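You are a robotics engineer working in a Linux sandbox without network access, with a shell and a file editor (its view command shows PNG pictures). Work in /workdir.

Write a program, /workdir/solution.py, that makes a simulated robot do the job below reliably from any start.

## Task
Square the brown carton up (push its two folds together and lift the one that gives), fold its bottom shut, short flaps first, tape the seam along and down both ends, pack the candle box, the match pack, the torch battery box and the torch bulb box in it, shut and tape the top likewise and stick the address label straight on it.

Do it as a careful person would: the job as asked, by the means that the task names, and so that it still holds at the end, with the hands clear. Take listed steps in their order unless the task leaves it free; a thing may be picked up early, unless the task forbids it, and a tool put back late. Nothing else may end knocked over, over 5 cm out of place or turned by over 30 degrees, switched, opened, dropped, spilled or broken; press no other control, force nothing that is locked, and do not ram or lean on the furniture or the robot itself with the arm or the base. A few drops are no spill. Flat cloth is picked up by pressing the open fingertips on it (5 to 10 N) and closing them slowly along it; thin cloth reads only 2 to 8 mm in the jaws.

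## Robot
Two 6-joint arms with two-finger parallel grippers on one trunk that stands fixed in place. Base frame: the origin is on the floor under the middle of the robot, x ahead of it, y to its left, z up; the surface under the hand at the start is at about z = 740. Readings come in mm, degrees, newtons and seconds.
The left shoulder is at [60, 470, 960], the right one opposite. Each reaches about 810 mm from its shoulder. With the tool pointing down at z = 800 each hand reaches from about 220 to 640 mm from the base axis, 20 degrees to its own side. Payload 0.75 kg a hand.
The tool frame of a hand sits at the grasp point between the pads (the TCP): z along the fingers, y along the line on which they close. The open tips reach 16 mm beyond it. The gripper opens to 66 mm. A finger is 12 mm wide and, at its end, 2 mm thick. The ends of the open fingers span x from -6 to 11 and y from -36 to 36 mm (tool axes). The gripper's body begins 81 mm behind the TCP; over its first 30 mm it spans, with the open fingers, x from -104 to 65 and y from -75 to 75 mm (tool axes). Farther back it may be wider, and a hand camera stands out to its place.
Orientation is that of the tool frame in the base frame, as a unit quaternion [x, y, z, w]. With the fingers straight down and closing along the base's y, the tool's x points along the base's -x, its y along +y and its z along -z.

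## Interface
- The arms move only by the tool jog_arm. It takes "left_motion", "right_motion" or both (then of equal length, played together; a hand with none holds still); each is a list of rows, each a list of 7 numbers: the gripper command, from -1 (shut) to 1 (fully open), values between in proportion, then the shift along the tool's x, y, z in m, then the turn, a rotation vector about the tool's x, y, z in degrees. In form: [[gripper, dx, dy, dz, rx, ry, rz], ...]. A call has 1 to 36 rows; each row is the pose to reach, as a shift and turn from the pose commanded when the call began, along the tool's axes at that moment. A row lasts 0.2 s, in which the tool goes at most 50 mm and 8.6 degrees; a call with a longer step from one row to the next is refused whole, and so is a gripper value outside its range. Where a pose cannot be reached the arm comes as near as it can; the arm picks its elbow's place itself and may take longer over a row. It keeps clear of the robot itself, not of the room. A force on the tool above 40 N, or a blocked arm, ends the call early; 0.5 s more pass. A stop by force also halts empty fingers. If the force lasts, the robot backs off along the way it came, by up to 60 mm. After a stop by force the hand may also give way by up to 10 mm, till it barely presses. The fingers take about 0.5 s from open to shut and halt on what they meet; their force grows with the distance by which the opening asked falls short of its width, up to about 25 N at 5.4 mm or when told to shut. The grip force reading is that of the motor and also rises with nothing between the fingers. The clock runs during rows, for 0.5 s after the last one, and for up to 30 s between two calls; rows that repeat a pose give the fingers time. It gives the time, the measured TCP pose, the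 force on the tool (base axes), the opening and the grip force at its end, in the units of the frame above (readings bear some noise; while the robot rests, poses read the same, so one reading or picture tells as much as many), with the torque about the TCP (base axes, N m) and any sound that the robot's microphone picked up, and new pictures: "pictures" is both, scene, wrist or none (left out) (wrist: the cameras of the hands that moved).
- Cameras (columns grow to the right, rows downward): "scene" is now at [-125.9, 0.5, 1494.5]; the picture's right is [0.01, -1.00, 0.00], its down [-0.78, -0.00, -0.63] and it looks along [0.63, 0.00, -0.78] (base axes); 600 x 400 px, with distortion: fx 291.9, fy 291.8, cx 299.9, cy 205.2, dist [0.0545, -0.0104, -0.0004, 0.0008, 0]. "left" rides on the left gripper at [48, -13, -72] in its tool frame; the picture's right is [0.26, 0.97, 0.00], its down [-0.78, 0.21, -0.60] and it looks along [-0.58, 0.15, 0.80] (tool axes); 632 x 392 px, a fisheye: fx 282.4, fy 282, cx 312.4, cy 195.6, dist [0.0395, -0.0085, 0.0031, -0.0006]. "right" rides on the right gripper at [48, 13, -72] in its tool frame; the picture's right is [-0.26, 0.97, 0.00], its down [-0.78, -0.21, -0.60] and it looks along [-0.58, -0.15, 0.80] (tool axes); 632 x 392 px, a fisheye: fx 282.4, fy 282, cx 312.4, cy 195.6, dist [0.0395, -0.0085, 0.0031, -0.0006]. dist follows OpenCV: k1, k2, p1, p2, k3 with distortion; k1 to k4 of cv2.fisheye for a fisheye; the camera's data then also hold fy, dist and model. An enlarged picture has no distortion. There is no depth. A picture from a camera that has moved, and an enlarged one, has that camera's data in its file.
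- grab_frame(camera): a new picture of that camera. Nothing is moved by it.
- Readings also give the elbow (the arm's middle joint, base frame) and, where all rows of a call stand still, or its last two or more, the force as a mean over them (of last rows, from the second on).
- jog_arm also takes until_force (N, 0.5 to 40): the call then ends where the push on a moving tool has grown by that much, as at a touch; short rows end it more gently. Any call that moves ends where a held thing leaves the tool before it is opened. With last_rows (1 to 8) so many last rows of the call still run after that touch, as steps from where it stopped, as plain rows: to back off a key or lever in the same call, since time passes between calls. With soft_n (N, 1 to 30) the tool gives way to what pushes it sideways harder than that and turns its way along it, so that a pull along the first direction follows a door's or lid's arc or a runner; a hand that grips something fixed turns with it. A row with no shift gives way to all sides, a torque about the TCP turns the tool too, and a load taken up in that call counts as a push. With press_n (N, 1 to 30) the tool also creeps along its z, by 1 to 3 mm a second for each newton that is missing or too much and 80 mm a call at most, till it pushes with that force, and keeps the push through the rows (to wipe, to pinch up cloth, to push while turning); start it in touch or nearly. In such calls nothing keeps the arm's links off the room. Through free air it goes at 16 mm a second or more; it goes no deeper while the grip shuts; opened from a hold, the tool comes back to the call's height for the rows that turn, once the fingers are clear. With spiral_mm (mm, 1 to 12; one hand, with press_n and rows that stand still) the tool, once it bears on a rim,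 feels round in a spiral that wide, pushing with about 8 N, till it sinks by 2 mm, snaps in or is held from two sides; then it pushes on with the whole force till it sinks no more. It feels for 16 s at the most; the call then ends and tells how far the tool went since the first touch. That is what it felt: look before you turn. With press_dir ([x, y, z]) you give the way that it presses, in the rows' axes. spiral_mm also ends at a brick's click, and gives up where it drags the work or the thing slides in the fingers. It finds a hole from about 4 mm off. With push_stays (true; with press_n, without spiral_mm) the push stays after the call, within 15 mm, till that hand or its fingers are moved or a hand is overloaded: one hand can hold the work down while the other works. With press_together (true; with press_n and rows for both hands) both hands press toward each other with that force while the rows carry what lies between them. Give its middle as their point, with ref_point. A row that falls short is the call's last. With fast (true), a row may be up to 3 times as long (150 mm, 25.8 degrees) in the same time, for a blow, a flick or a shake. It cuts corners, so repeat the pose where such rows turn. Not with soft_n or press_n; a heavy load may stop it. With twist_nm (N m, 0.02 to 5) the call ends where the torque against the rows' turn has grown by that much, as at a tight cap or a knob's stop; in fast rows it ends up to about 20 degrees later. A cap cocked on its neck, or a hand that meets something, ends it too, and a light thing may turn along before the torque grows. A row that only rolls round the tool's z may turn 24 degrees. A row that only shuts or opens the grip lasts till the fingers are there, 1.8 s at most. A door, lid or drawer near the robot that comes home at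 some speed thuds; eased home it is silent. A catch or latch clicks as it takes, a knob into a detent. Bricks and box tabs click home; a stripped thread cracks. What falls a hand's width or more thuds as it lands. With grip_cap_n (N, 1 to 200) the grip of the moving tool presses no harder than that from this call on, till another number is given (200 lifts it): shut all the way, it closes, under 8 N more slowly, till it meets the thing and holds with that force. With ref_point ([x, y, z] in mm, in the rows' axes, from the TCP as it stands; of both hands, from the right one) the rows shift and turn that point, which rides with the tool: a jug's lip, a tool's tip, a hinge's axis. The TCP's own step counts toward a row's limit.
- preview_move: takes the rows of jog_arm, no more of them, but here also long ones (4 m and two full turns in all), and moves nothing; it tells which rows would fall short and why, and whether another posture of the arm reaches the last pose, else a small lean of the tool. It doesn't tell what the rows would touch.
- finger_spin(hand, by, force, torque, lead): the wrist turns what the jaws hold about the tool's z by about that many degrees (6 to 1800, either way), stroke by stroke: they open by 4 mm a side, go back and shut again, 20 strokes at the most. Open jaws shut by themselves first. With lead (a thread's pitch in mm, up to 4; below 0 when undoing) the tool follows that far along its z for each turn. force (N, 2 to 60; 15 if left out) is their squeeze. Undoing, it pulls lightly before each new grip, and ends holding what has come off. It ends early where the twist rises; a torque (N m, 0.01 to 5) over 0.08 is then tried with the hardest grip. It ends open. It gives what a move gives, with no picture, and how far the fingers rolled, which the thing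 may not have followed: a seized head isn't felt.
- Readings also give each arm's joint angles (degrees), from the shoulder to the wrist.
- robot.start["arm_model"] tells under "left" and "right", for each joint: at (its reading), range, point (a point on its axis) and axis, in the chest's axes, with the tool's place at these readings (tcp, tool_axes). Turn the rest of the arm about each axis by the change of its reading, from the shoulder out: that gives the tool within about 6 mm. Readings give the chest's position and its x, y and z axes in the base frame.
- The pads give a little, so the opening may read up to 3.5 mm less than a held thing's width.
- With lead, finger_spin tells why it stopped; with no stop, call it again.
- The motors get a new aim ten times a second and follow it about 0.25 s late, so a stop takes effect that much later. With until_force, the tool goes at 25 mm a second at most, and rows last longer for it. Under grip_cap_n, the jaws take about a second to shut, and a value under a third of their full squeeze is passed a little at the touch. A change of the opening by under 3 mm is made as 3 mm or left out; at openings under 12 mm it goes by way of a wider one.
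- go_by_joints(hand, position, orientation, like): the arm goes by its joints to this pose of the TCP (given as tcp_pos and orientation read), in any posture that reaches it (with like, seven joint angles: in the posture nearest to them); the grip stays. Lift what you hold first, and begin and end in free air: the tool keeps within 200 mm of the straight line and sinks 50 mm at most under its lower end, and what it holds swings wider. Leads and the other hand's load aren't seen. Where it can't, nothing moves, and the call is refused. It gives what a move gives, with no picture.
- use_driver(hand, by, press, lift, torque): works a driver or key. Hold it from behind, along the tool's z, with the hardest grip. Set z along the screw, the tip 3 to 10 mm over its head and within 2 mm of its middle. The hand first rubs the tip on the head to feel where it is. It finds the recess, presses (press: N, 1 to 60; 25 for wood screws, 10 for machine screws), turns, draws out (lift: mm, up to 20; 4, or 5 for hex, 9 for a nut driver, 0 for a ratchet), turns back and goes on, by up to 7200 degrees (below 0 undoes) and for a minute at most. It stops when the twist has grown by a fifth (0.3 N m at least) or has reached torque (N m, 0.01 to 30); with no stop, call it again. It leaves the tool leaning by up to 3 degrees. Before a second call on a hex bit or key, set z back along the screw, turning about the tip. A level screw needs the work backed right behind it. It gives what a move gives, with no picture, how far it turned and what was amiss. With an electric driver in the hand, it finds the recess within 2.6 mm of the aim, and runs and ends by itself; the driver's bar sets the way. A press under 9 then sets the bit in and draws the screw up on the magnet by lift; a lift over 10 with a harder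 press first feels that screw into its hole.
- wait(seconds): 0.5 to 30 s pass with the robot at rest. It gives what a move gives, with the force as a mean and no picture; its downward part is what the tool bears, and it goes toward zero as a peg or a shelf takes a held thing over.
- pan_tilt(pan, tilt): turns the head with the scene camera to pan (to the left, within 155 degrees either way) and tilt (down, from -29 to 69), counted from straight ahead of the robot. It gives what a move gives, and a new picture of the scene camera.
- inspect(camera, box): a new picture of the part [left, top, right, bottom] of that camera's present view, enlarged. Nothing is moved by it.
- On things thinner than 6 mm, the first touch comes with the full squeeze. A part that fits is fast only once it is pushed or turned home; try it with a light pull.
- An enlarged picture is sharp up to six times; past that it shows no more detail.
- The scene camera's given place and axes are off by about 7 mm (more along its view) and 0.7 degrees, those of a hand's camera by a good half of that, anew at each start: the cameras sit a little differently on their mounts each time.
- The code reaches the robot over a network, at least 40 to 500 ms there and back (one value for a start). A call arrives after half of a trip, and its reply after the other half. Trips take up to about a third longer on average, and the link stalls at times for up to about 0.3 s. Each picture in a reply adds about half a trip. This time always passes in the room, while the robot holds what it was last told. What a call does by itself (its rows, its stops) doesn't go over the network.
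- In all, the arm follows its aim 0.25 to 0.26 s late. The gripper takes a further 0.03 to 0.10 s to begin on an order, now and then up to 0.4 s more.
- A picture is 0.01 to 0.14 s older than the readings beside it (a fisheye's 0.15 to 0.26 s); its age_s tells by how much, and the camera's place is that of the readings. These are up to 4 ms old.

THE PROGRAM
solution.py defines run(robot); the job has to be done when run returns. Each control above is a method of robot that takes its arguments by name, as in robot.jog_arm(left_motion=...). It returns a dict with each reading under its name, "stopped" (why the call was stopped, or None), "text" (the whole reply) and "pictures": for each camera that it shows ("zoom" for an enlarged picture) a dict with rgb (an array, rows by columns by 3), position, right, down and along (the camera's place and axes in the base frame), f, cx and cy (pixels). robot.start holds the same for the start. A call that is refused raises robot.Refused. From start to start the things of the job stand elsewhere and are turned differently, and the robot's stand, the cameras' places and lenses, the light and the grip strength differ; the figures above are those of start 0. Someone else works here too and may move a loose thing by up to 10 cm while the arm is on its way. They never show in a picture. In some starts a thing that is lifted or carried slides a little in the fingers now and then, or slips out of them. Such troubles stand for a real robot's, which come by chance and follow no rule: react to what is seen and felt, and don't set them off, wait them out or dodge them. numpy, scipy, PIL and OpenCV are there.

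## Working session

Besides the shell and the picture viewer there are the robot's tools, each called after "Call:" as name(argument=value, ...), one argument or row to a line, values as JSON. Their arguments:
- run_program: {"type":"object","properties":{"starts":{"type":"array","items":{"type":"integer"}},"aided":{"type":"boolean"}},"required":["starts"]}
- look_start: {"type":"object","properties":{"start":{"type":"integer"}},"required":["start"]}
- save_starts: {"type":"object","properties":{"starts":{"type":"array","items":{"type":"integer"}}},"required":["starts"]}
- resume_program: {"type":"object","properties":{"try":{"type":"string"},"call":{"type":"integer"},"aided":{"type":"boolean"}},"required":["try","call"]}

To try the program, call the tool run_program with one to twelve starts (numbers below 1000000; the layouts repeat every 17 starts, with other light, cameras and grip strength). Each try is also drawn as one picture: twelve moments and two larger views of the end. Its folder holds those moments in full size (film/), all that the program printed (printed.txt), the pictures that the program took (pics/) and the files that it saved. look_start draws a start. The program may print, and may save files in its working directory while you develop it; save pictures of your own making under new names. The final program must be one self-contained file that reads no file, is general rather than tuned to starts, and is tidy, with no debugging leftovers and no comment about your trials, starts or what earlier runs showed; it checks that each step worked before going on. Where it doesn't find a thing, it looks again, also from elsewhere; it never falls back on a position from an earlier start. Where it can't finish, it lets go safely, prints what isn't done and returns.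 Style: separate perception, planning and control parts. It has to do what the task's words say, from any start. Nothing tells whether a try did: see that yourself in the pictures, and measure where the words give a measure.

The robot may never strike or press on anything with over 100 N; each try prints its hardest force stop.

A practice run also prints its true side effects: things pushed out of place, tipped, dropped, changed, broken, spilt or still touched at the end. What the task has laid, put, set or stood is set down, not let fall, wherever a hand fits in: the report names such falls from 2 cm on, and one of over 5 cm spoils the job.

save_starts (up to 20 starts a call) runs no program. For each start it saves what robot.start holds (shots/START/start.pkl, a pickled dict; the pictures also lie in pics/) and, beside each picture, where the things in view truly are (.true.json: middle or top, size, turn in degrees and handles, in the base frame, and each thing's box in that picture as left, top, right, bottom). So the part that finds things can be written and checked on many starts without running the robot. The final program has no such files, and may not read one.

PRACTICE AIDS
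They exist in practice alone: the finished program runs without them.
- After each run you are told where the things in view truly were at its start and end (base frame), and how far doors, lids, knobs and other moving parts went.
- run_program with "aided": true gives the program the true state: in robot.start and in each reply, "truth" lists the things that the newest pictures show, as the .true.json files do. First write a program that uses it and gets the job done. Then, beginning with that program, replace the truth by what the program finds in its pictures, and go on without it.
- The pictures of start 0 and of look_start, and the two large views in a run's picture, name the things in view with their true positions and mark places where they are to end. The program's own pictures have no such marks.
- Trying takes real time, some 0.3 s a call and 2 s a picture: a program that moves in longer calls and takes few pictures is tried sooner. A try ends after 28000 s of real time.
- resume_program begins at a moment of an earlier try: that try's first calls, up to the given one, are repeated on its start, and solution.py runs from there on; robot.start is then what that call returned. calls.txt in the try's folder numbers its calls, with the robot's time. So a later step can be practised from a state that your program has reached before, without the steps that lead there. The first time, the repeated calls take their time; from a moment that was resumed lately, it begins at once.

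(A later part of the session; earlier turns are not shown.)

```bash
cd /workdir && wc -l src/*.py && cat src/00_base.py src/10_arm.py
```

```text
   76 src/00_base.py
   72 src/10_arm.py
  232 src/20_control.py
   76 src/30_things.py
  162 src/32_fit.py
   58 src/33_calibrate.py
  130 src/34_models.py
   98 src/35_eyes.py
  155 src/38_plan.py
  169 src/39_boxes.py
  124 src/40_square.py
   95 src/41_turn.py
  193 src/42_flaps.py
   85 src/45_tape.py
   19 src/50_gun.py
 1744 total
"""Squares a flat carton up, tapes its bottom, packs four boxes, tapes its top and labels it.

Lengths are in mm and angles in degrees, in the robot's base frame.
Parts: geometry, arm model, control, perception, planning, the steps of the job.
"""
from itertools import product

import cv2
import numpy as np
from scipy.optimize import least_squares
from scipy.spatial.transform import Rotation


class Failed(Exception):
    """A step did not work."""


# ------------------------------------------------------------------ geometry

def vec(*values):
    return np.array(values, float)


X, Y, Z = np.eye(3)
TIP = vec(2.5, 0, 16)       # between the fingertips, in the tool's axes


def unit(v):
    return np.asarray(v, float) / np.linalg.norm(v)


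def rot(axis, angle):
    return cv2.Rodrigues(unit(axis) * np.radians(angle))[0]


def rotvec(R):
    return Rotation.from_matrix(R).as_rotvec(degrees=True)


def sin(angle):
    return np.sin(np.radians(angle))


def cos(angle):
    return np.cos(np.radians(angle))


def wrap(angle, period=360):
    return (angle + period / 2) % period - period / 2


def heading(azimuth):
    return vec(cos(azimuth), sin(azimuth), 0)


def azimuth(v):
    return np.degrees(np.arctan2(v[1], v[0]))


def tilt(towards, lean, roll=0):
    """Tool axes: fingers down, then leaning to point towards an azimuth; at roll 0 the jaws are level."""
    return rot(Z, towards) @ rot(Y, -lean) @ np.diag([-1., 1, -1]) @ rot(Z, roll)


def by_tip(point, R, offset=TIP):
    """Tool pose that puts the fingertips (or another point of the tool) at a point."""
    return point - R @ offset, R


def shifted(pose, shift):
    return (pose[0] + shift,) + tuple(pose[1:])


def turned(pose, pivot, R):
    return pivot + R @ (pose[0] - pivot), R @ pose[1]


# ----------------------------------------------------------------- arm model

SHOULDER = {'left': vec(60, 470, 960), 'right': vec(60, -470, 960)}
MIRROR = {'left': vec(-1, 1, 1, -1, 1, -1), 'right': np.ones(6)}
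UPPER_ARM, FOREARM, HAND, CRANK = 305.85, 300., 199.7, 11.22
ARM_REACH = 592.        # from the shoulder to the wrist
LOWEST = vec(-175, -104, 20, -175, -105, -175)
HIGHEST = vec(175, 70, 178, 175, 126, 175)
STIFFNESS = vec(65, 400, 340, 16, 56, 16)      # N m for a radian between command and joint


def forward(side, q):
    """Tool pose at these joint angles."""
    q = q * MIRROR[side]
    waist = rot(Z, q[0])
    forearm = waist @ rot(Y, q[1] + q[2])
    R = forearm @ rot(Z, q[3]) @ rot(Y, q[4]) @ rot(Z, q[5])
    elbow = SHOULDER[side] + waist @ rot(Y, q[1] + CRANK) @ Z * UPPER_ARM
    return elbow + forearm[:, 2] * FOREARM + R[:, 2] * HAND, R


def postures(side, pose):
    """Joint angles of the two wrist postures that give a pose; a pose too far off is taken at full stretch."""
    d = pose[0] - HAND * pose[1][:, 2] - SHOULDER[side]
    c = (d @ d - UPPER_ARM ** 2 - FOREARM ** 2) / (2 * UPPER_ARM * FOREARM)
    bend = np.degrees(np.arccos(np.clip(c, -1, 1)))
    lift = np.degrees(np.arctan2(np.hypot(d[0], d[1]), d[2])
                      - np.arctan2(FOREARM * sin(bend), UPPER_ARM + FOREARM * cos(bend)))
    W = (rot(Z, azimuth(d)) @ rot(Y, lift + bend)).T @ pose[1]
    q = vec(azimuth(d), lift - CRANK, bend + CRANK, azimuth(W[:, 2]),
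            np.degrees(np.arccos(np.clip(W[2, 2], -1, 1))), azimuth([-W[2, 0], W[2, 1]]))
    flipped = q * (1, 1, 1, 1, -1, 1) + (0, 0, 0, 180, 0, 180)
    return [wrap(x) * MIRROR[side] for x in (q, flipped)]


def inverse(side, pose, near):
    """Joint angles for a pose that follow on from the given ones."""
    return min((near + wrap(q - near) for q in postures(side, pose)), key=lambda q: abs(q - near).sum())


def raised(side, pose, height):
    """A pose lifted to a height, leaning as much as the arm needs to reach it there."""
    p, R = pose[0] + Z * max(0, height - pose[0][2]), pose[1]
    for _ in range(15):
        if np.linalg.norm(p - HAND * R[:, 2] - SHOULDER[side]) > ARM_REACH:
            R = rot(np.cross(R[:, 2], p - SHOULDER[side]), 2) @ R
    return p, R


def margin(q):
    """How far the joints are from their ends."""
    return min((q - LOWEST).min(), (HIGHEST - q).min())


def trailing(q, sliding):
    """How far the joints trail their command, from friction (sliding: -1 to 1 a joint) and gravity."""
    elbow = UPPER_ARM * sin(q[1] + CRANK)
    load = (2.26 * elbow + 1.35 * FOREARM * sin(q[1] + q[2])
            + 90 * (sin(q[1] + q[2]) * cos(q[4]) + cos(q[1] + q[2]) * sin(q[4]) * cos(q[3]))) / 1000
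    friction = vec(.17, .25 + .7 * abs(load), .45, .18, .2, .17)
    return sliding * friction + vec(0, -1.23 * load, -.5, 0, 0, 0)


def giving(side, q, force, offset):
    """How far the command must lead the joints for a point of the tool to push with a force."""
    def point(angles):
        p, R = forward(side, angles)
        return p + R @ offset
    levers = np.array([point(q + nudge) - point(q) for nudge in np.eye(6) * .01]) / np.radians(.01)
    return np.degrees(levers @ force / 1000 / STIFFNESS)
```

```bash
cd /workdir && cat src/20_control.py src/30_things.py
```

```text
# ------------------------------------------------------------------- control

ROWS_PER_CALL, ROW_MM, ROW_DEGREES = 36, 48, 8.3
BOX_GRIP, FULL_GRIP = 14, 200   # N
PARKED = {'left': (vec(340, 400, 1040), tilt(-20, 25)), 'right': (vec(340, -520, 1040), tilt(10, 25))}


def blend(a, b, share):
    """The pose a share of the way from a to b."""
    turn = Rotation.from_rotvec(rotvec(a[1].T @ b[1]) * share, degrees=True).as_matrix()
    return a[0] + (b[0] - a[0]) * share, a[1] @ turn


def steps_between(a, b, mm, degrees):
    return max(1, int(np.ceil(max(np.linalg.norm(b[0] - a[0]) / mm,
                                  np.linalg.norm(rotvec(a[1].T @ b[1])) / degrees) - 1e-6)))


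class Arm:
    """One arm: where it is read to be (reading) and truly is (pose), where it is meant to be (goal)
    and what it was last told (order)."""

    def __init__(self, side, reply):
        self.side = side
        self.offsets = np.zeros(6)      # true joint angles less their readings
        self.read(reply)
        self.sliding, self.trim = np.zeros(6), np.zeros(6)
        self.goal = self.pose
        self.order = forward(side, self.q + trailing(self.q, self.sliding))
        self.grip = 1. if self.width > 60 else -1.
        self.push = None        # (force, point of the tool) to keep up while moving in contact

    def read(self, reply):
        get = lambda name: np.array(reply[f'{self.side}_{name}'], float)
        self.reading = get('tcp_pos'), Rotation.from_quat(get('orientation')).as_matrix()
        self.q = inverse(self.side, self.reading, np.delete(get('joint angles'), 2)) + self.offsets
        self.pose = forward(self.side, self.q)
        self.force, self.width = get('force'), float(get('width'))

    def correct(self, offsets):
        self.offsets, self.q = self.offsets + offsets, self.q + offsets
        self.goal = self.pose = forward(self.side, self.q)

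    def point(self, offset=TIP):
        """Where the fingertips, or another point of the tool, are."""
        return self.pose[0] + self.pose[1] @ offset

    def error(self):
        return self.pose[0] - self.goal[0]

    def orders(self, poses):
        """Commands that make the joints, which trail them, pass through these poses."""
        q, result = inverse(self.side, self.goal, self.q), []
        for pose in poses:
            before, q = q, inverse(self.side, pose, q)
            self.sliding = np.clip(self.sliding + (q - before) / .15, -1, 1)
            led = q - self.offsets + trailing(q, self.sliding) + self.trim
            if self.push:
                led += giving(self.side, q, *self.push)
            led[2] = max(led[2], LOWEST[2] - 2)
            result.append(forward(self.side, led))
        return result

    def learn(self):
        """After a move through free air: takes what is left of the error into the trim."""
        miss = inverse(self.side, self.goal, self.q) - self.q
        if abs(self.q[4]) < 15:
            miss[[3, 5]] = 0
        self.trim = np.clip(self.trim + .6 * miss, -1.5, 1.5)

    def rest(self):
        """The robot has made the measured pose its command."""
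        self.goal, self.order = self.pose, self.reading
        self.sliding = np.zeros(6)

    def swing(self, pose, start=None, count=12):
        """Poses along a straight line to a pose, with the wrist joints turning evenly."""
        q0 = self.q if start is None else start
        q1, p0 = postures(self.side, pose)[0], forward(self.side, q0)[0]
        return [(p0 + (pose[0] - p0) * k, forward(self.side, q0 + (q1 - q0) * k)[1])
                for k in np.linspace(0, 1, count + 1)[1:]]

    def way_over(self, pose, height):
        """Poses that rise to a height and swing to above a pose."""
        up = raised(self.side, self.pose, height)
        return [up, *self.swing(raised(self.side, pose, height), inverse(self.side, up, self.q))]


class Control:
    """Moves both arms along paths. A waypoint is (position, axes) or (position, axes, grip)."""

    def __init__(self, robot):
        self.robot = robot
        self.left, self.right = Arm('left', robot.start), Arm('right', robot.start)

    def other(self, arm):
        return self.right if arm is self.left else self.left

    def call(self, name, **arguments):
        reply = getattr(self.robot, name)(**arguments)
        self.left.read(reply)
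        self.right.read(reply)
        return reply

    def send(self, rows, **options):
        """Sends commanded poses, {arm: [(position, axes, grip)]}; returns why they were cut short, or None."""
        count = len(next(iter(rows.values())))
        for first in range(0, count, ROWS_PER_CALL):
            motions = {}
            for arm, poses in rows.items():
                p0, R0 = arm.order
                motions[arm.side + '_motion'] = [
                    [float(x) for x in (grip, *(R0.T @ (p - p0) / 1000), *rotvec(R0.T @ R))]
                    for p, R, grip in poses[first:first + ROWS_PER_CALL]]
            reply = self.call('jog_arm', **motions, pictures='none', **options)
            for arm, poses in rows.items():
                *arm.order, arm.grip = poses[first:first + ROWS_PER_CALL][-1]
            cut = reply['stopped'] or ('out of reach' if 'short by' in reply['text'] else None)
            if cut or 'press_n' in options:
                for arm in rows:
                    arm.rest()
            if cut:
                return cut
        return None

    @staticmethod
    def sample(paths, starts, mm, degrees):
        """Divides paths of equally many waypoints into steps that the arms take together."""
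        result, now = {arm: [] for arm in paths}, {arm: (*starts[arm], arm.grip) for arm in paths}
        for waypoints in zip(*paths.values()):
            count = max(steps_between(now[arm], to, mm, degrees) for arm, to in zip(paths, waypoints))
            for arm, to in zip(paths, waypoints):
                grip = to[2] if len(to) > 2 else now[arm][2]
                result[arm] += [(*blend(now[arm], to, (k + 1) / count), grip) for k in range(count)]
                now[arm] = (to[0], to[1], grip)
        return result

    def move(self, paths, speed=25, turn=6, free=True, pause=0, **options):
        """Follows {arm: waypoints} at so many mm and degrees a row. In free air (free) the arms' trim
        is learnt; otherwise it is kept, and a goal inside a thing presses on it like a spring."""
        if free:
            for arm in paths:
                arm.goal, arm.push = arm.pose, None
        wanted = self.sample(paths, {arm: arm.goal for arm in paths}, speed, turn)
        orders = {arm: [(*order, step[2]) for order, step in zip(arm.orders(steps), steps)]
                  for arm, steps in wanted.items()}
        rows = self.sample(orders, {arm: arm.order for arm in paths}, ROW_MM, ROW_DEGREES)
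        for arm, steps in wanted.items():
            arm.goal = steps[-1][:2]
        cut = self.send({arm: poses + poses[-1:] * pause for arm, poses in rows.items()}, **options)
        if free and not cut:
            for arm in paths:
                arm.learn()
        return cut

    def reach(self, paths, within=2.5, **options):
        """Moves through free air and corrects until the arms are read to be at the last waypoints."""
        for attempt in range(4):
            cut = self.move(paths, **options)
            paths = {arm: path[-1:] for arm, path in paths.items()}
            miss = max(np.linalg.norm(arm.pose[0] - path[0][0]) for arm, path in paths.items())
            if cut or miss < within or (attempt == 0 and miss > 35):
                break
        if miss > within + 12:
            raise Failed(f'an arm stayed {miss:.0f} mm off its place ({cut})')

    def go(self, paths, **options):
        """A move that must not be cut short."""
        cut = self.move(paths, **options)
        if cut:
            raise Failed(f'a move was cut short: {cut}')

    def travel(self, arm, pose, height, grip=None):
        """Rises to a height, swings over and comes down to a pose, unless the hand is about there."""
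        grip = arm.grip if grip is None else grip
        if steps_between(arm.pose, pose, 25, 15) == 1:
            return self.go({arm: [(*pose[:2], grip)]})
        up, *over = arm.way_over(pose, height)
        return self.go({arm: [up, *[(*step, grip) for step in over], pose[:2]]}, speed=35, turn=8)

    @staticmethod
    def is_parked(arm):
        return np.linalg.norm(arm.pose[0] - PARKED[arm.side][0]) < 30

    def park(self, *arms, height=1040):
        """Takes hands out of the way and out of the head camera's view."""
        for arm in arms:
            if not self.is_parked(arm):
                self.travel(arm, PARKED[arm.side], height)

    def lift_off(self, arm, by):
        """Ends a push and withdraws."""
        arm.rest()
        self.go({arm: [shifted(arm.pose, by)]}, speed=15)

    def track(self, paths, lead=12, **options):
        """Follows waypoints against a load: what an arm lags at one is added to the next, up to the lead."""
        for waypoints in zip(*paths.values()):
            cut = self.move({arm: [shifted(to, np.clip(-arm.error(), -lead, lead))]
                             for arm, to in zip(paths, waypoints)}, free=False, **options)
            if cut:
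                raise Failed(f'a push was cut short: {cut}')

    def shift(self, arm, by, **options):
        return self.move({arm: [shifted(arm.goal, by)]}, **options)

    def grip(self, arm, value, rows=3, **options):
        return self.send({arm: [(*arm.order, value)] * rows}, **options)

    def press(self, arm, direction, force, rows=10, **options):
        """Lets the robot creep along a direction until it pushes with this force."""
        way = [float(x) for x in arm.order[1].T @ unit(direction)]
        return self.send({arm: [(*arm.order, arm.grip)] * rows}, press_n=force, press_dir=way, **options)

    def pinch(self, arm):
        """Shuts the jaws; returns whether they hold card."""
        self.grip(arm, -1, 5, grip_cap_n=FULL_GRIP); arms('pinch', arm)
        return 1 < arm.width < 9

    def creep(self, arm, direction, limit, offset=TIP, step=3, stall=4.5):
        """Steps along a direction until a point of the tool lags its goal; returns whether it did."""
        lag, before = 0, arm.point(offset) @ direction
        for _ in range(int((limit + stall) / step) + 1):
            if self.shift(arm, direction * step, free=False):
                return True
            now = arm.point(offset) @ direction
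            lag, before = max(0, lag + .87 * step - (now - before)), now
            if lag > stall:
                return True
        return False



# -------------------------------------------------------------------- things

TABLE = 740.
FLAP = 80.                          # from a flap's crease to its edge
HALF_LONG, HALF_WIDE = 117., 82.    # from the carton's middle to the creases of its short and long flaps
BOTTOM_UP, UPRIGHT = 182., 103.     # height of the upper long creases when it stands on its flaps or its bottom
WALLS = {'left': (-1, 0), 'right': (1, 0), 'near': (0, -1), 'far': (0, 1)}
TUBE = 262.                         # length of the squared carton with its flaps


class Frame:
    """A place on the table with a turn: s runs along e1, t along e2, which a carton's skew turns towards e1."""

    def __init__(self, centre, yaw, skew=0.):
        self.centre, self.yaw, self.skew = vec(centre[0], centre[1], TABLE), yaw, skew
        self.e1, self.e2 = heading(yaw), heading(yaw + 90 - skew)

    def at(self, s, t, height=0):
        return self.centre + s * self.e1 + t * self.e2 + height * Z

    def local(self, point):
        d = point - self.centre
        return vec(d @ self.e1, d @ self.e2, d[2])

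    def crease(self, side, height):
        """For a standing carton: the middle of a wall's upper crease, and the ways out of and along that wall."""
        s, t = WALLS[side]
        along = self.e2 if s else self.e1
        out = np.cross(along, Z) * (s - t)
        return self.at(s * HALF_LONG, t * HALF_WIDE, height - 4 * abs(s)), out, along

    def is_near(self, other, mm, degrees):
        return np.linalg.norm(self.centre - other.centre) < mm and abs(wrap(self.yaw - other.yaw)) < degrees

    def towards(self, other, share):
        return Frame(self.centre + (other.centre - self.centre) * share, self.yaw + (other.yaw - self.yaw) * share)


def on_flap(hinge, out, angle, radius, off=0):
    """A point beside a flap that is folded inward from upright by an angle; off counts from its outer face."""
    return hinge + radius * (Z * cos(angle) - out * sin(angle)) + off * (out * cos(angle) + Z * sin(angle))


LABEL = 76, 114, 75                 # its sides, and how high it lies on the feeder
BOXES = {'candle box': (50, 115, 36), 'torch bulb box': (40, 70, 34),
         'match pack': (52, 74, 30), 'torch battery box': (54, 60, 31)}


class Block:
    """An upright cuboid on the table: its frame and its size along e1, e2 and up."""

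    def __init__(self, frame, size):
        self.frame, self.size = frame, vec(*size)

    def distance(self, points):
        """How far the nearest of these points is outside it."""
        d = points - self.frame.centre
        return np.max([abs(d @ self.frame.e1) - self.size[0] / 2, abs(d @ self.frame.e2) - self.size[1] / 2,
                       d[:, 2] - self.size[2]], axis=0).min()

    def corners(self, base=0):
        return np.array([self.frame.at(s * self.size[0], t * self.size[1], height)
                         for s, t, height in product((-.5, .5), (-.5, .5), (base, self.size[2]))])

    def outline(self):
        return np.array([self.frame.at(s * self.size[0], t * self.size[1])
                         for s in np.linspace(-.5, .5, 5) for t in np.linspace(-.5, .5, 5)])

    def gap(self, other):
        return min(self.distance(other.outline()), other.distance(self.outline()))


BASE_PLATE = Block(Frame((-135, 0), 0), (600, 1600, 93))
```

```bash
cd /workdir && cat src/32_fit.py src/33_calibrate.py src/34_models.py
```

```text
# ------------------------------------------------ perception: fitting shapes

TABLE_TINT = vec(-.22, -.24)        # log(red / green), log(blue / green) of the table in white light
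TINTS = {'blue': ((-9, -.3), (.12, 9)), 'green': ((-9, -.45), (-9, -.3)), 'red': ((.75, 9), (-.9, .4)),
         'yellow': ((-.05, .4), (-9, -1.1)), 'orange': ((.28, .75), (-9, -.8))}


class Camera:
    """The head camera as a picture's data give it, put right by the error of its mount."""

    def __init__(self, picture, mount):
        self.data = {name: value for name, value in picture.items() if name != 'rgb'}
        self.focus, self.middle = picture['f'], vec(picture['cx'], picture['cy'])
        self.place(mount)

    def place(self, mount):
        """The mount's error is a turn and a shift in the camera's own axes."""
        axes = np.column_stack([self.data[name] for name in ('right', 'down', 'along')])
        self.origin = self.data['position'] + axes @ mount[3:]
        self.axes = axes @ Rotation.from_rotvec(mount[:3], degrees=True).as_matrix()

    def project(self, points):
        d = (points - self.origin) @ self.axes
        flat = d[..., :2] / d[..., 2:]
        if 'dist' in self.data:
            square = (flat ** 2).sum(axis=-1, keepdims=True).clip(max=2)
            flat = flat * (1 + self.data['dist'][0] * square + self.data['dist'][1] * square ** 2)
        return self.middle + self.focus * flat

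    def on_level(self, pixels, height):
        """The points at a height above the table that pixels of an enlarged picture show."""
        rays = np.insert((pixels - self.middle) / self.focus, 2, 1, axis=-1) @ self.axes.T
        return self.origin + rays * (TABLE + height - self.origin[2]) / rays[..., 2:]

    def pixels_per_mm(self, point):
        return self.focus / ((point - self.origin) @ self.axes[:, 2])


class View(Camera):
    """An enlarged picture, freed of its colour cast."""

    def __init__(self, picture, mount, white):
        super().__init__(picture, mount)
        self.rgb = (cv2.GaussianBlur(np.float32(picture['rgb']), (0, 0), .9) + 1) / np.float32(white)
        self.red, self.blue = (np.log(self.rgb[..., channel] / self.rgb[..., 1]) for channel in (0, 2))
        self.light = self.rgb.max(axis=2)               # 1 on the table
        self.colourful = self.light - self.rgb.min(axis=2)

    def tinted(self, red, blue):
        return (red[0] < self.red) & (self.red < red[1]) & (blue[0] < self.blue) & (self.blue < blue[1])

    def coloured(self, *names):
        return np.any([self.tinted(*TINTS[name]) for name in names], axis=0) & (self.colourful > .13)

    def table(self):
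        return self.tinted((-.38, -.05), (-.42, -.12)) & (self.colourful > .05)

    def card(self):
        return self.tinted((.02, .5), (-.8, -.24)) & (self.red + self.blue < 0) & (self.colourful > .1)

    def white(self):
        return self.tinted((-.12, .12), (-.22, .15)) & (self.light > .85)

    def grey(self):
        """The robot and the label feeder."""
        return (self.colourful < .1) & (self.light < .85)

    def cover(self, bodies):
        """The pixels that convex bodies, each given by its corners, cover."""
        mask = np.zeros(self.light.shape, np.uint8)
        for body in bodies:
            cv2.fillConvexPoly(mask, cv2.convexHull(np.int32(self.project(body) * 16)), 1, shift=4)
        return mask

    def outline(self, bodies, spacing=4):
        """Points of the bodies' joint outline, as weights of their corners, and the outward normals there."""
        corners = self.project(np.vstack(bodies))
        weights, normals, first, single = [], [], 0, np.eye(len(corners))
        for body in bodies:
            hull = cv2.convexHull(np.float32(corners[first:first + len(body)]), returnPoints=False)[:, 0] + first
            first += len(body)
            for a, b in zip(hull, np.roll(hull, -1)):
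                edge = corners[b] - corners[a]
                count = int(np.linalg.norm(edge) / spacing + .7)
                shares = (np.arange(count) + .5) / max(count, 1)
                weights += list(np.outer(1 - shares, single[a]) + np.outer(shares, single[b]))
                normals += [unit((edge[1], -edge[0]))] * count if count else []
        weights, normals = np.array(weights), np.array(normals)
        free = across(1 - self.cover(bodies), weights @ corners, normals, vec(2, 5)).min(axis=1) > .9
        return weights[free], normals[free]


def across(image, pixels, normals, steps):
    """The image's values along short lines through these pixels."""
    at = np.float32(pixels[:, None] + normals[:, None] * steps[:, None])
    return cv2.remap(np.float32(image), at[..., 0], at[..., 1], cv2.INTER_LINEAR)


class Fit:
    """Fits a shape, a function from numbers to convex bodies, to a picture. Of its pixels some show the
    thing's colours (inside), some what can only lie behind it (outside); the rest may hide it."""

    def __init__(self, view, shape, inside, outside):
        self.view, self.shape = view, shape
        self.inside, self.outside = np.float32(inside), np.float32(outside & ~inside)

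    def slide(self, values):
        """The shift in pixels at which the shape covers the thing best, and how many pixels speak for it."""
        mask = self.view.cover(self.shape(values))
        wider = cv2.dilate(mask, np.ones((13, 13)))
        left, top, width, height = cv2.boundingRect(wider)
        if not width:
            return np.zeros(2), -np.inf
        stencil = np.float32(2. * mask - wider)[top:top + height, left:left + width]
        gain = np.pad(self.inside - self.outside, 60)
        _, best, _, corner = cv2.minMaxLoc(cv2.matchTemplate(gain, stencil, cv2.TM_CCORR))
        return vec(*corner) - 60 - (left, top), best

    def edges(self, pixels, normals, reach):
        """How far along each normal the thing's edge lies, and whether there is one."""
        steps = np.arange(-reach - 4, reach + 5.)
        inner, outer = (cv2.blur(across(image, pixels, normals, steps), (3, 1)) for image in (self.inside, self.outside))
        strength = inner[:, 2:-6] * outer[:, 6:-2]
        best = np.argmax(strength * (1 - .3 * abs(steps[4:-4]) / reach), axis=1)
        near = strength ** 4 * (abs(np.arange(strength.shape[1]) - best[:, None]) <= 2) + 1e-12
        return near @ steps[4:-4] / near.sum(axis=1), strength.max(axis=1) > .35

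    def refine(self, values, spread, reaches=(24, 24, 12, 12, 6, 4)):
        """Draws the outline onto the edges; spread tells how far each number may be off."""
        start = values = vec(*values)
        spread = vec(*spread)
        corners = lambda at: self.view.project(np.vstack(self.shape(at)))
        for reach in reaches:
            weights, normals = self.view.outline(self.shape(values))
            if not len(normals):
                break
            here = corners(values)
            gaps, found = self.edges(weights @ here, normals, reach)
            slopes = np.column_stack([((weights @ (corners(values + nudge) - here)) * normals).sum(axis=1) * 100
                                      for nudge in np.diag(spread) / 100])
            step = np.zeros(len(values))
            for _ in range(4):
                trust = found / (1 + ((gaps - slopes @ step) / (reach / 3)) ** 2) / 20
                step = np.linalg.solve(slopes.T * trust @ slopes + np.eye(len(step)),
                                       slopes.T @ (trust * gaps) + (start - values) / spread)
            values = values + step * spread
        return values

    def quality(self, values):
        """How much of the outline lies on an edge, counting at least a third of it however much is hidden,
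        and the share of the shape that shows its background."""
        bodies = self.shape(values)
        weights, normals = self.view.outline(bodies)
        if not len(normals):
            return 0., 1.
        pixels = weights @ self.view.project(np.vstack(bodies))
        gaps, found = self.edges(pixels, normals, 5)
        found &= abs(gaps) < 3.5
        in_sight = found | (across(self.inside + self.outside, pixels, normals, vec(-4, 4)).min(axis=1) > .9)
        return found.mean() / max(in_sight.mean(), 1 / 3), self.outside[self.view.cover(bodies) > 0].mean()


# --------------------------------------------------- perception: calibration

FINGER_END = np.array([(x, y, z) for z, xs, ys in ((15, (-1, 8), (33, 34.8)), (-10, (-10, 12), (35.5, 45)))
                       for x in xs for y in ys])


def finger_ends(pose):
    return [pose[0] + (FINGER_END * (1, sign, 1)) @ pose[1].T for sign in (-1, 1)]


def end_of(mask, direction, depth):
    """The middle and the number of a mask's last pixels in a direction."""
    pixels = np.argwhere(mask)[:, ::-1]
    along = pixels @ direction
    last = pixels[along > along.max() - depth]
    return last.mean(axis=0), len(last)


def find_fingertips(view, pose):
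    """Pixels of the open fingers' tips, {finger: pixel}, for those that stand out against their background."""
    grey, fingers, scale = view.grey(), finger_ends(pose), view.pixels_per_mm(pose[0])
    shift, _ = Fit(view, lambda _: fingers, grey, ~grey).slide(None)
    found = {}
    for index, finger in enumerate(fingers):
        finger = finger + view.axes[:, :2] @ shift / scale
        tip, model = view.project(finger[:4].mean(axis=0)), view.cover([finger]) > 0
        direction = unit(tip - view.project(finger[4:].mean(axis=0)))
        window = cv2.circle(np.zeros(grey.shape, np.uint8), np.int32(tip), int(20 * scale), 1, -1)
        _, parts = cv2.connectedComponents(window * grey, connectivity=4)
        touched = parts[model & (parts > 0)]
        if len(touched) < 50 or min(*tip, *(grey.shape[::-1] - tip)) < 12 * scale:
            continue
        seen = parts == np.bincount(touched).argmax()
        miss = end_of(seen, direction, 4 * scale)[0] - end_of(model, direction, 4 * scale)[0]
        bulk = end_of(seen, direction, 10 * scale)[1] / end_of(model, direction, 10 * scale)[1]
        if np.linalg.norm(miss) < 10 * scale and .55 < bulk < 1.6:
            found[index] = tip + miss
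    return found


def solve_calibration(sightings):
    """The camera's mount error and both arms' joint offsets that explain where the fingertips were seen.
    A sighting is (view, side, joint angles, finger, pixel). Also returns the misses that remain, in mm."""
    spread = np.r_[[.7] * 3, [9] * 3, [.6, .35, .35, 1.5, 1, 1.5] * 2]

    def misses(values):
        result = []
        for view, side, q, finger, pixel in sightings:
            view.place(values[:6])
            tip = finger_ends(forward(side, q + (values[6:12] if side == 'left' else values[12:])))[finger][:4].mean(axis=0)
            result.append((view.project(tip) - pixel) / view.pixels_per_mm(tip))
        return np.array(result)

    values = least_squares(lambda values: np.r_[misses(values).ravel() / .7, values / spread],
                           np.zeros(18), loss='soft_l1', f_scale=1.5).x
    return values[:6], {'left': values[6:12], 'right': values[12:]}, np.linalg.norm(misses(values), axis=1)


# ------------------------------------------------- perception: what is sought

def closed(mask, size=5):
    return cv2.morphologyEx(np.uint8(mask), cv2.MORPH_CLOSE, np.ones((size, size))) > 0


class Model:
    """How a thing looks. Its numbers are x, y, yaw and then those of its parts that move."""
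    period, usual = 180, (400, 0, -80)      # the turn after which it looks the same; where a search sets out
    spread = 15, 15, 10
    least_outline = .65

    def mark(self, view):
        """Pixels of a colour that tells it from other things."""
        return self.inside(view)

    def outside(self, view):
        return view.table()


class BoxModel(Model):
    COLOURS = {'candle box': ('blue',), 'torch bulb box': ('green',),
               'match pack': ('yellow', 'orange', 'red'), 'torch battery box': ('red',)}

    def __init__(self, name, gun):
        self.name, self.gun = name, gun

    def shape(self, values):
        return [Block(Frame(values, values[2]), BOXES[self.name]).corners()]

    def mark(self, view):
        gun = view.cover([Block(self.gun, (340, 160, 65)).corners()])
        return view.coloured(self.COLOURS[self.name][0]) & (gun == 0)

    def inside(self, view):
        return closed(view.coloured(*self.COLOURS[self.name]) | view.white(), 13)

    def outside(self, view):
        return view.table() | view.card()


class GunModel(Model):
    name, period, usual = 'tape gun', 360, (450, -600, 0)
    least_outline = .5

    def shape(self, values):
        gun = Frame(values, values[2])
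        roll = [gun.at(38 + 54 * cos(a), 8.5 + 54 * sin(a), z) for a in range(0, 360, 15) for z in (4, 54)]
        return [np.array(roll), Block(Frame(gun.at(-86.5, -18.5), gun.yaw), (134, 22, 45)).corners(13)]

    def inside(self, view):
        return closed(view.coloured('red', 'orange'))


class LabelModel(Model):
    name, usual = 'address label', (540, 100, -85)

    def shape(self, values):
        return [Block(Frame(values, values[2]), LABEL).corners(LABEL[2] - .1)]

    def inside(self, view):
        return closed(view.white())

    def outside(self, view):
        return view.grey() & ~closed(view.white(), 15)


class LyingModel(Model):
    """The carton on its front wall, whose middle is its place; then come how far its walls stand up
    and how far it is tipped over its left fold."""
    name, usual = 'carton', (390, -230, -80, 2, 0)

    def __init__(self, length=TUBE, play=(15, .5)):
        self.ends, self.spread = (-length / 2, length / 2), (15, 15, 10, *play)

    def shape(self, values):
        frame, s, z = Frame(values, values[2]), 160 * cos(values[3]), 160 * sin(values[3])
        section = (-117, 0), (-117, 5), (117, 0), (117 + s, z), (117 + s, z + 5), (s - 117, z + 5)
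        return [np.array([frame.at(s, t, z + (s + 117) * sin(values[4])) for s, z in section for t in self.ends])]

    def inside(self, view):
        return closed(view.card() | view.coloured('orange'))

    def outside(self, view):
        return view.table() | view.white()


class StandingModel(LyingModel):
    """The carton on one end; after x, y and yaw come its skew and the angles of its upper flaps."""

    def __init__(self, height, play):
        self.height, self.spread = height, (15, 15, 10, *play)

    def shape(self, values):
        frame = Frame(values, values[2], values[3])
        bodies = [Block(frame, (2 * HALF_LONG, 2 * HALF_WIDE, self.height)).corners()]
        for side, angle in zip(WALLS, values[4:]):
            crease, out, along = frame.crease(side, self.height)
            half = (HALF_WIDE if WALLS[side][0] else HALF_LONG) - 5
            bodies.append(np.array([on_flap(crease + aside * along, out, angle, radius, off)
                                    for aside, radius, off in product((-half, half), (0, FLAP), (-3, 0))]))
        return bodies


def search(view, model, values, turns):
    """The place and turn in this picture that suit the thing best."""
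    fit, trials = Fit(view, model.shape, model.mark(view), model.outside(view)), []
    for turn in turns:
        trial = vec(*values) + np.eye(len(values))[2] * turn
        shift, score = fit.slide(trial)
        middle = np.vstack(model.shape(trial)).mean(axis=0)
        trial[:2] += (view.on_level(view.project(middle) + shift, middle[2] - TABLE) - middle)[:2]
        trials.append((score, trial))
    return [trial for _, trial in sorted(trials, key=lambda pair: -pair[0])]


def measure(view, model, trials):
    """The thing's numbers, refined from the best of these trials; None if the picture does not bear them out."""
    fit = Fit(view, model.shape, model.inside(view), model.outside(view))
    results = [fit.refine(trial, model.spread) for trial in trials]
    qualities = [fit.quality(values) for values in results]
    best = np.argmax([outline - 3 * stray for outline, stray in qualities])
    values, (outline, stray) = results[best], qualities[best]
    covered = view.cover(model.shape(values)) > 0
    seen(view, model, values, outline, stray)
    if outline < model.least_outline or stray > .06 or model.mark(view)[covered].mean() < .15:
        return None
    return values
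```

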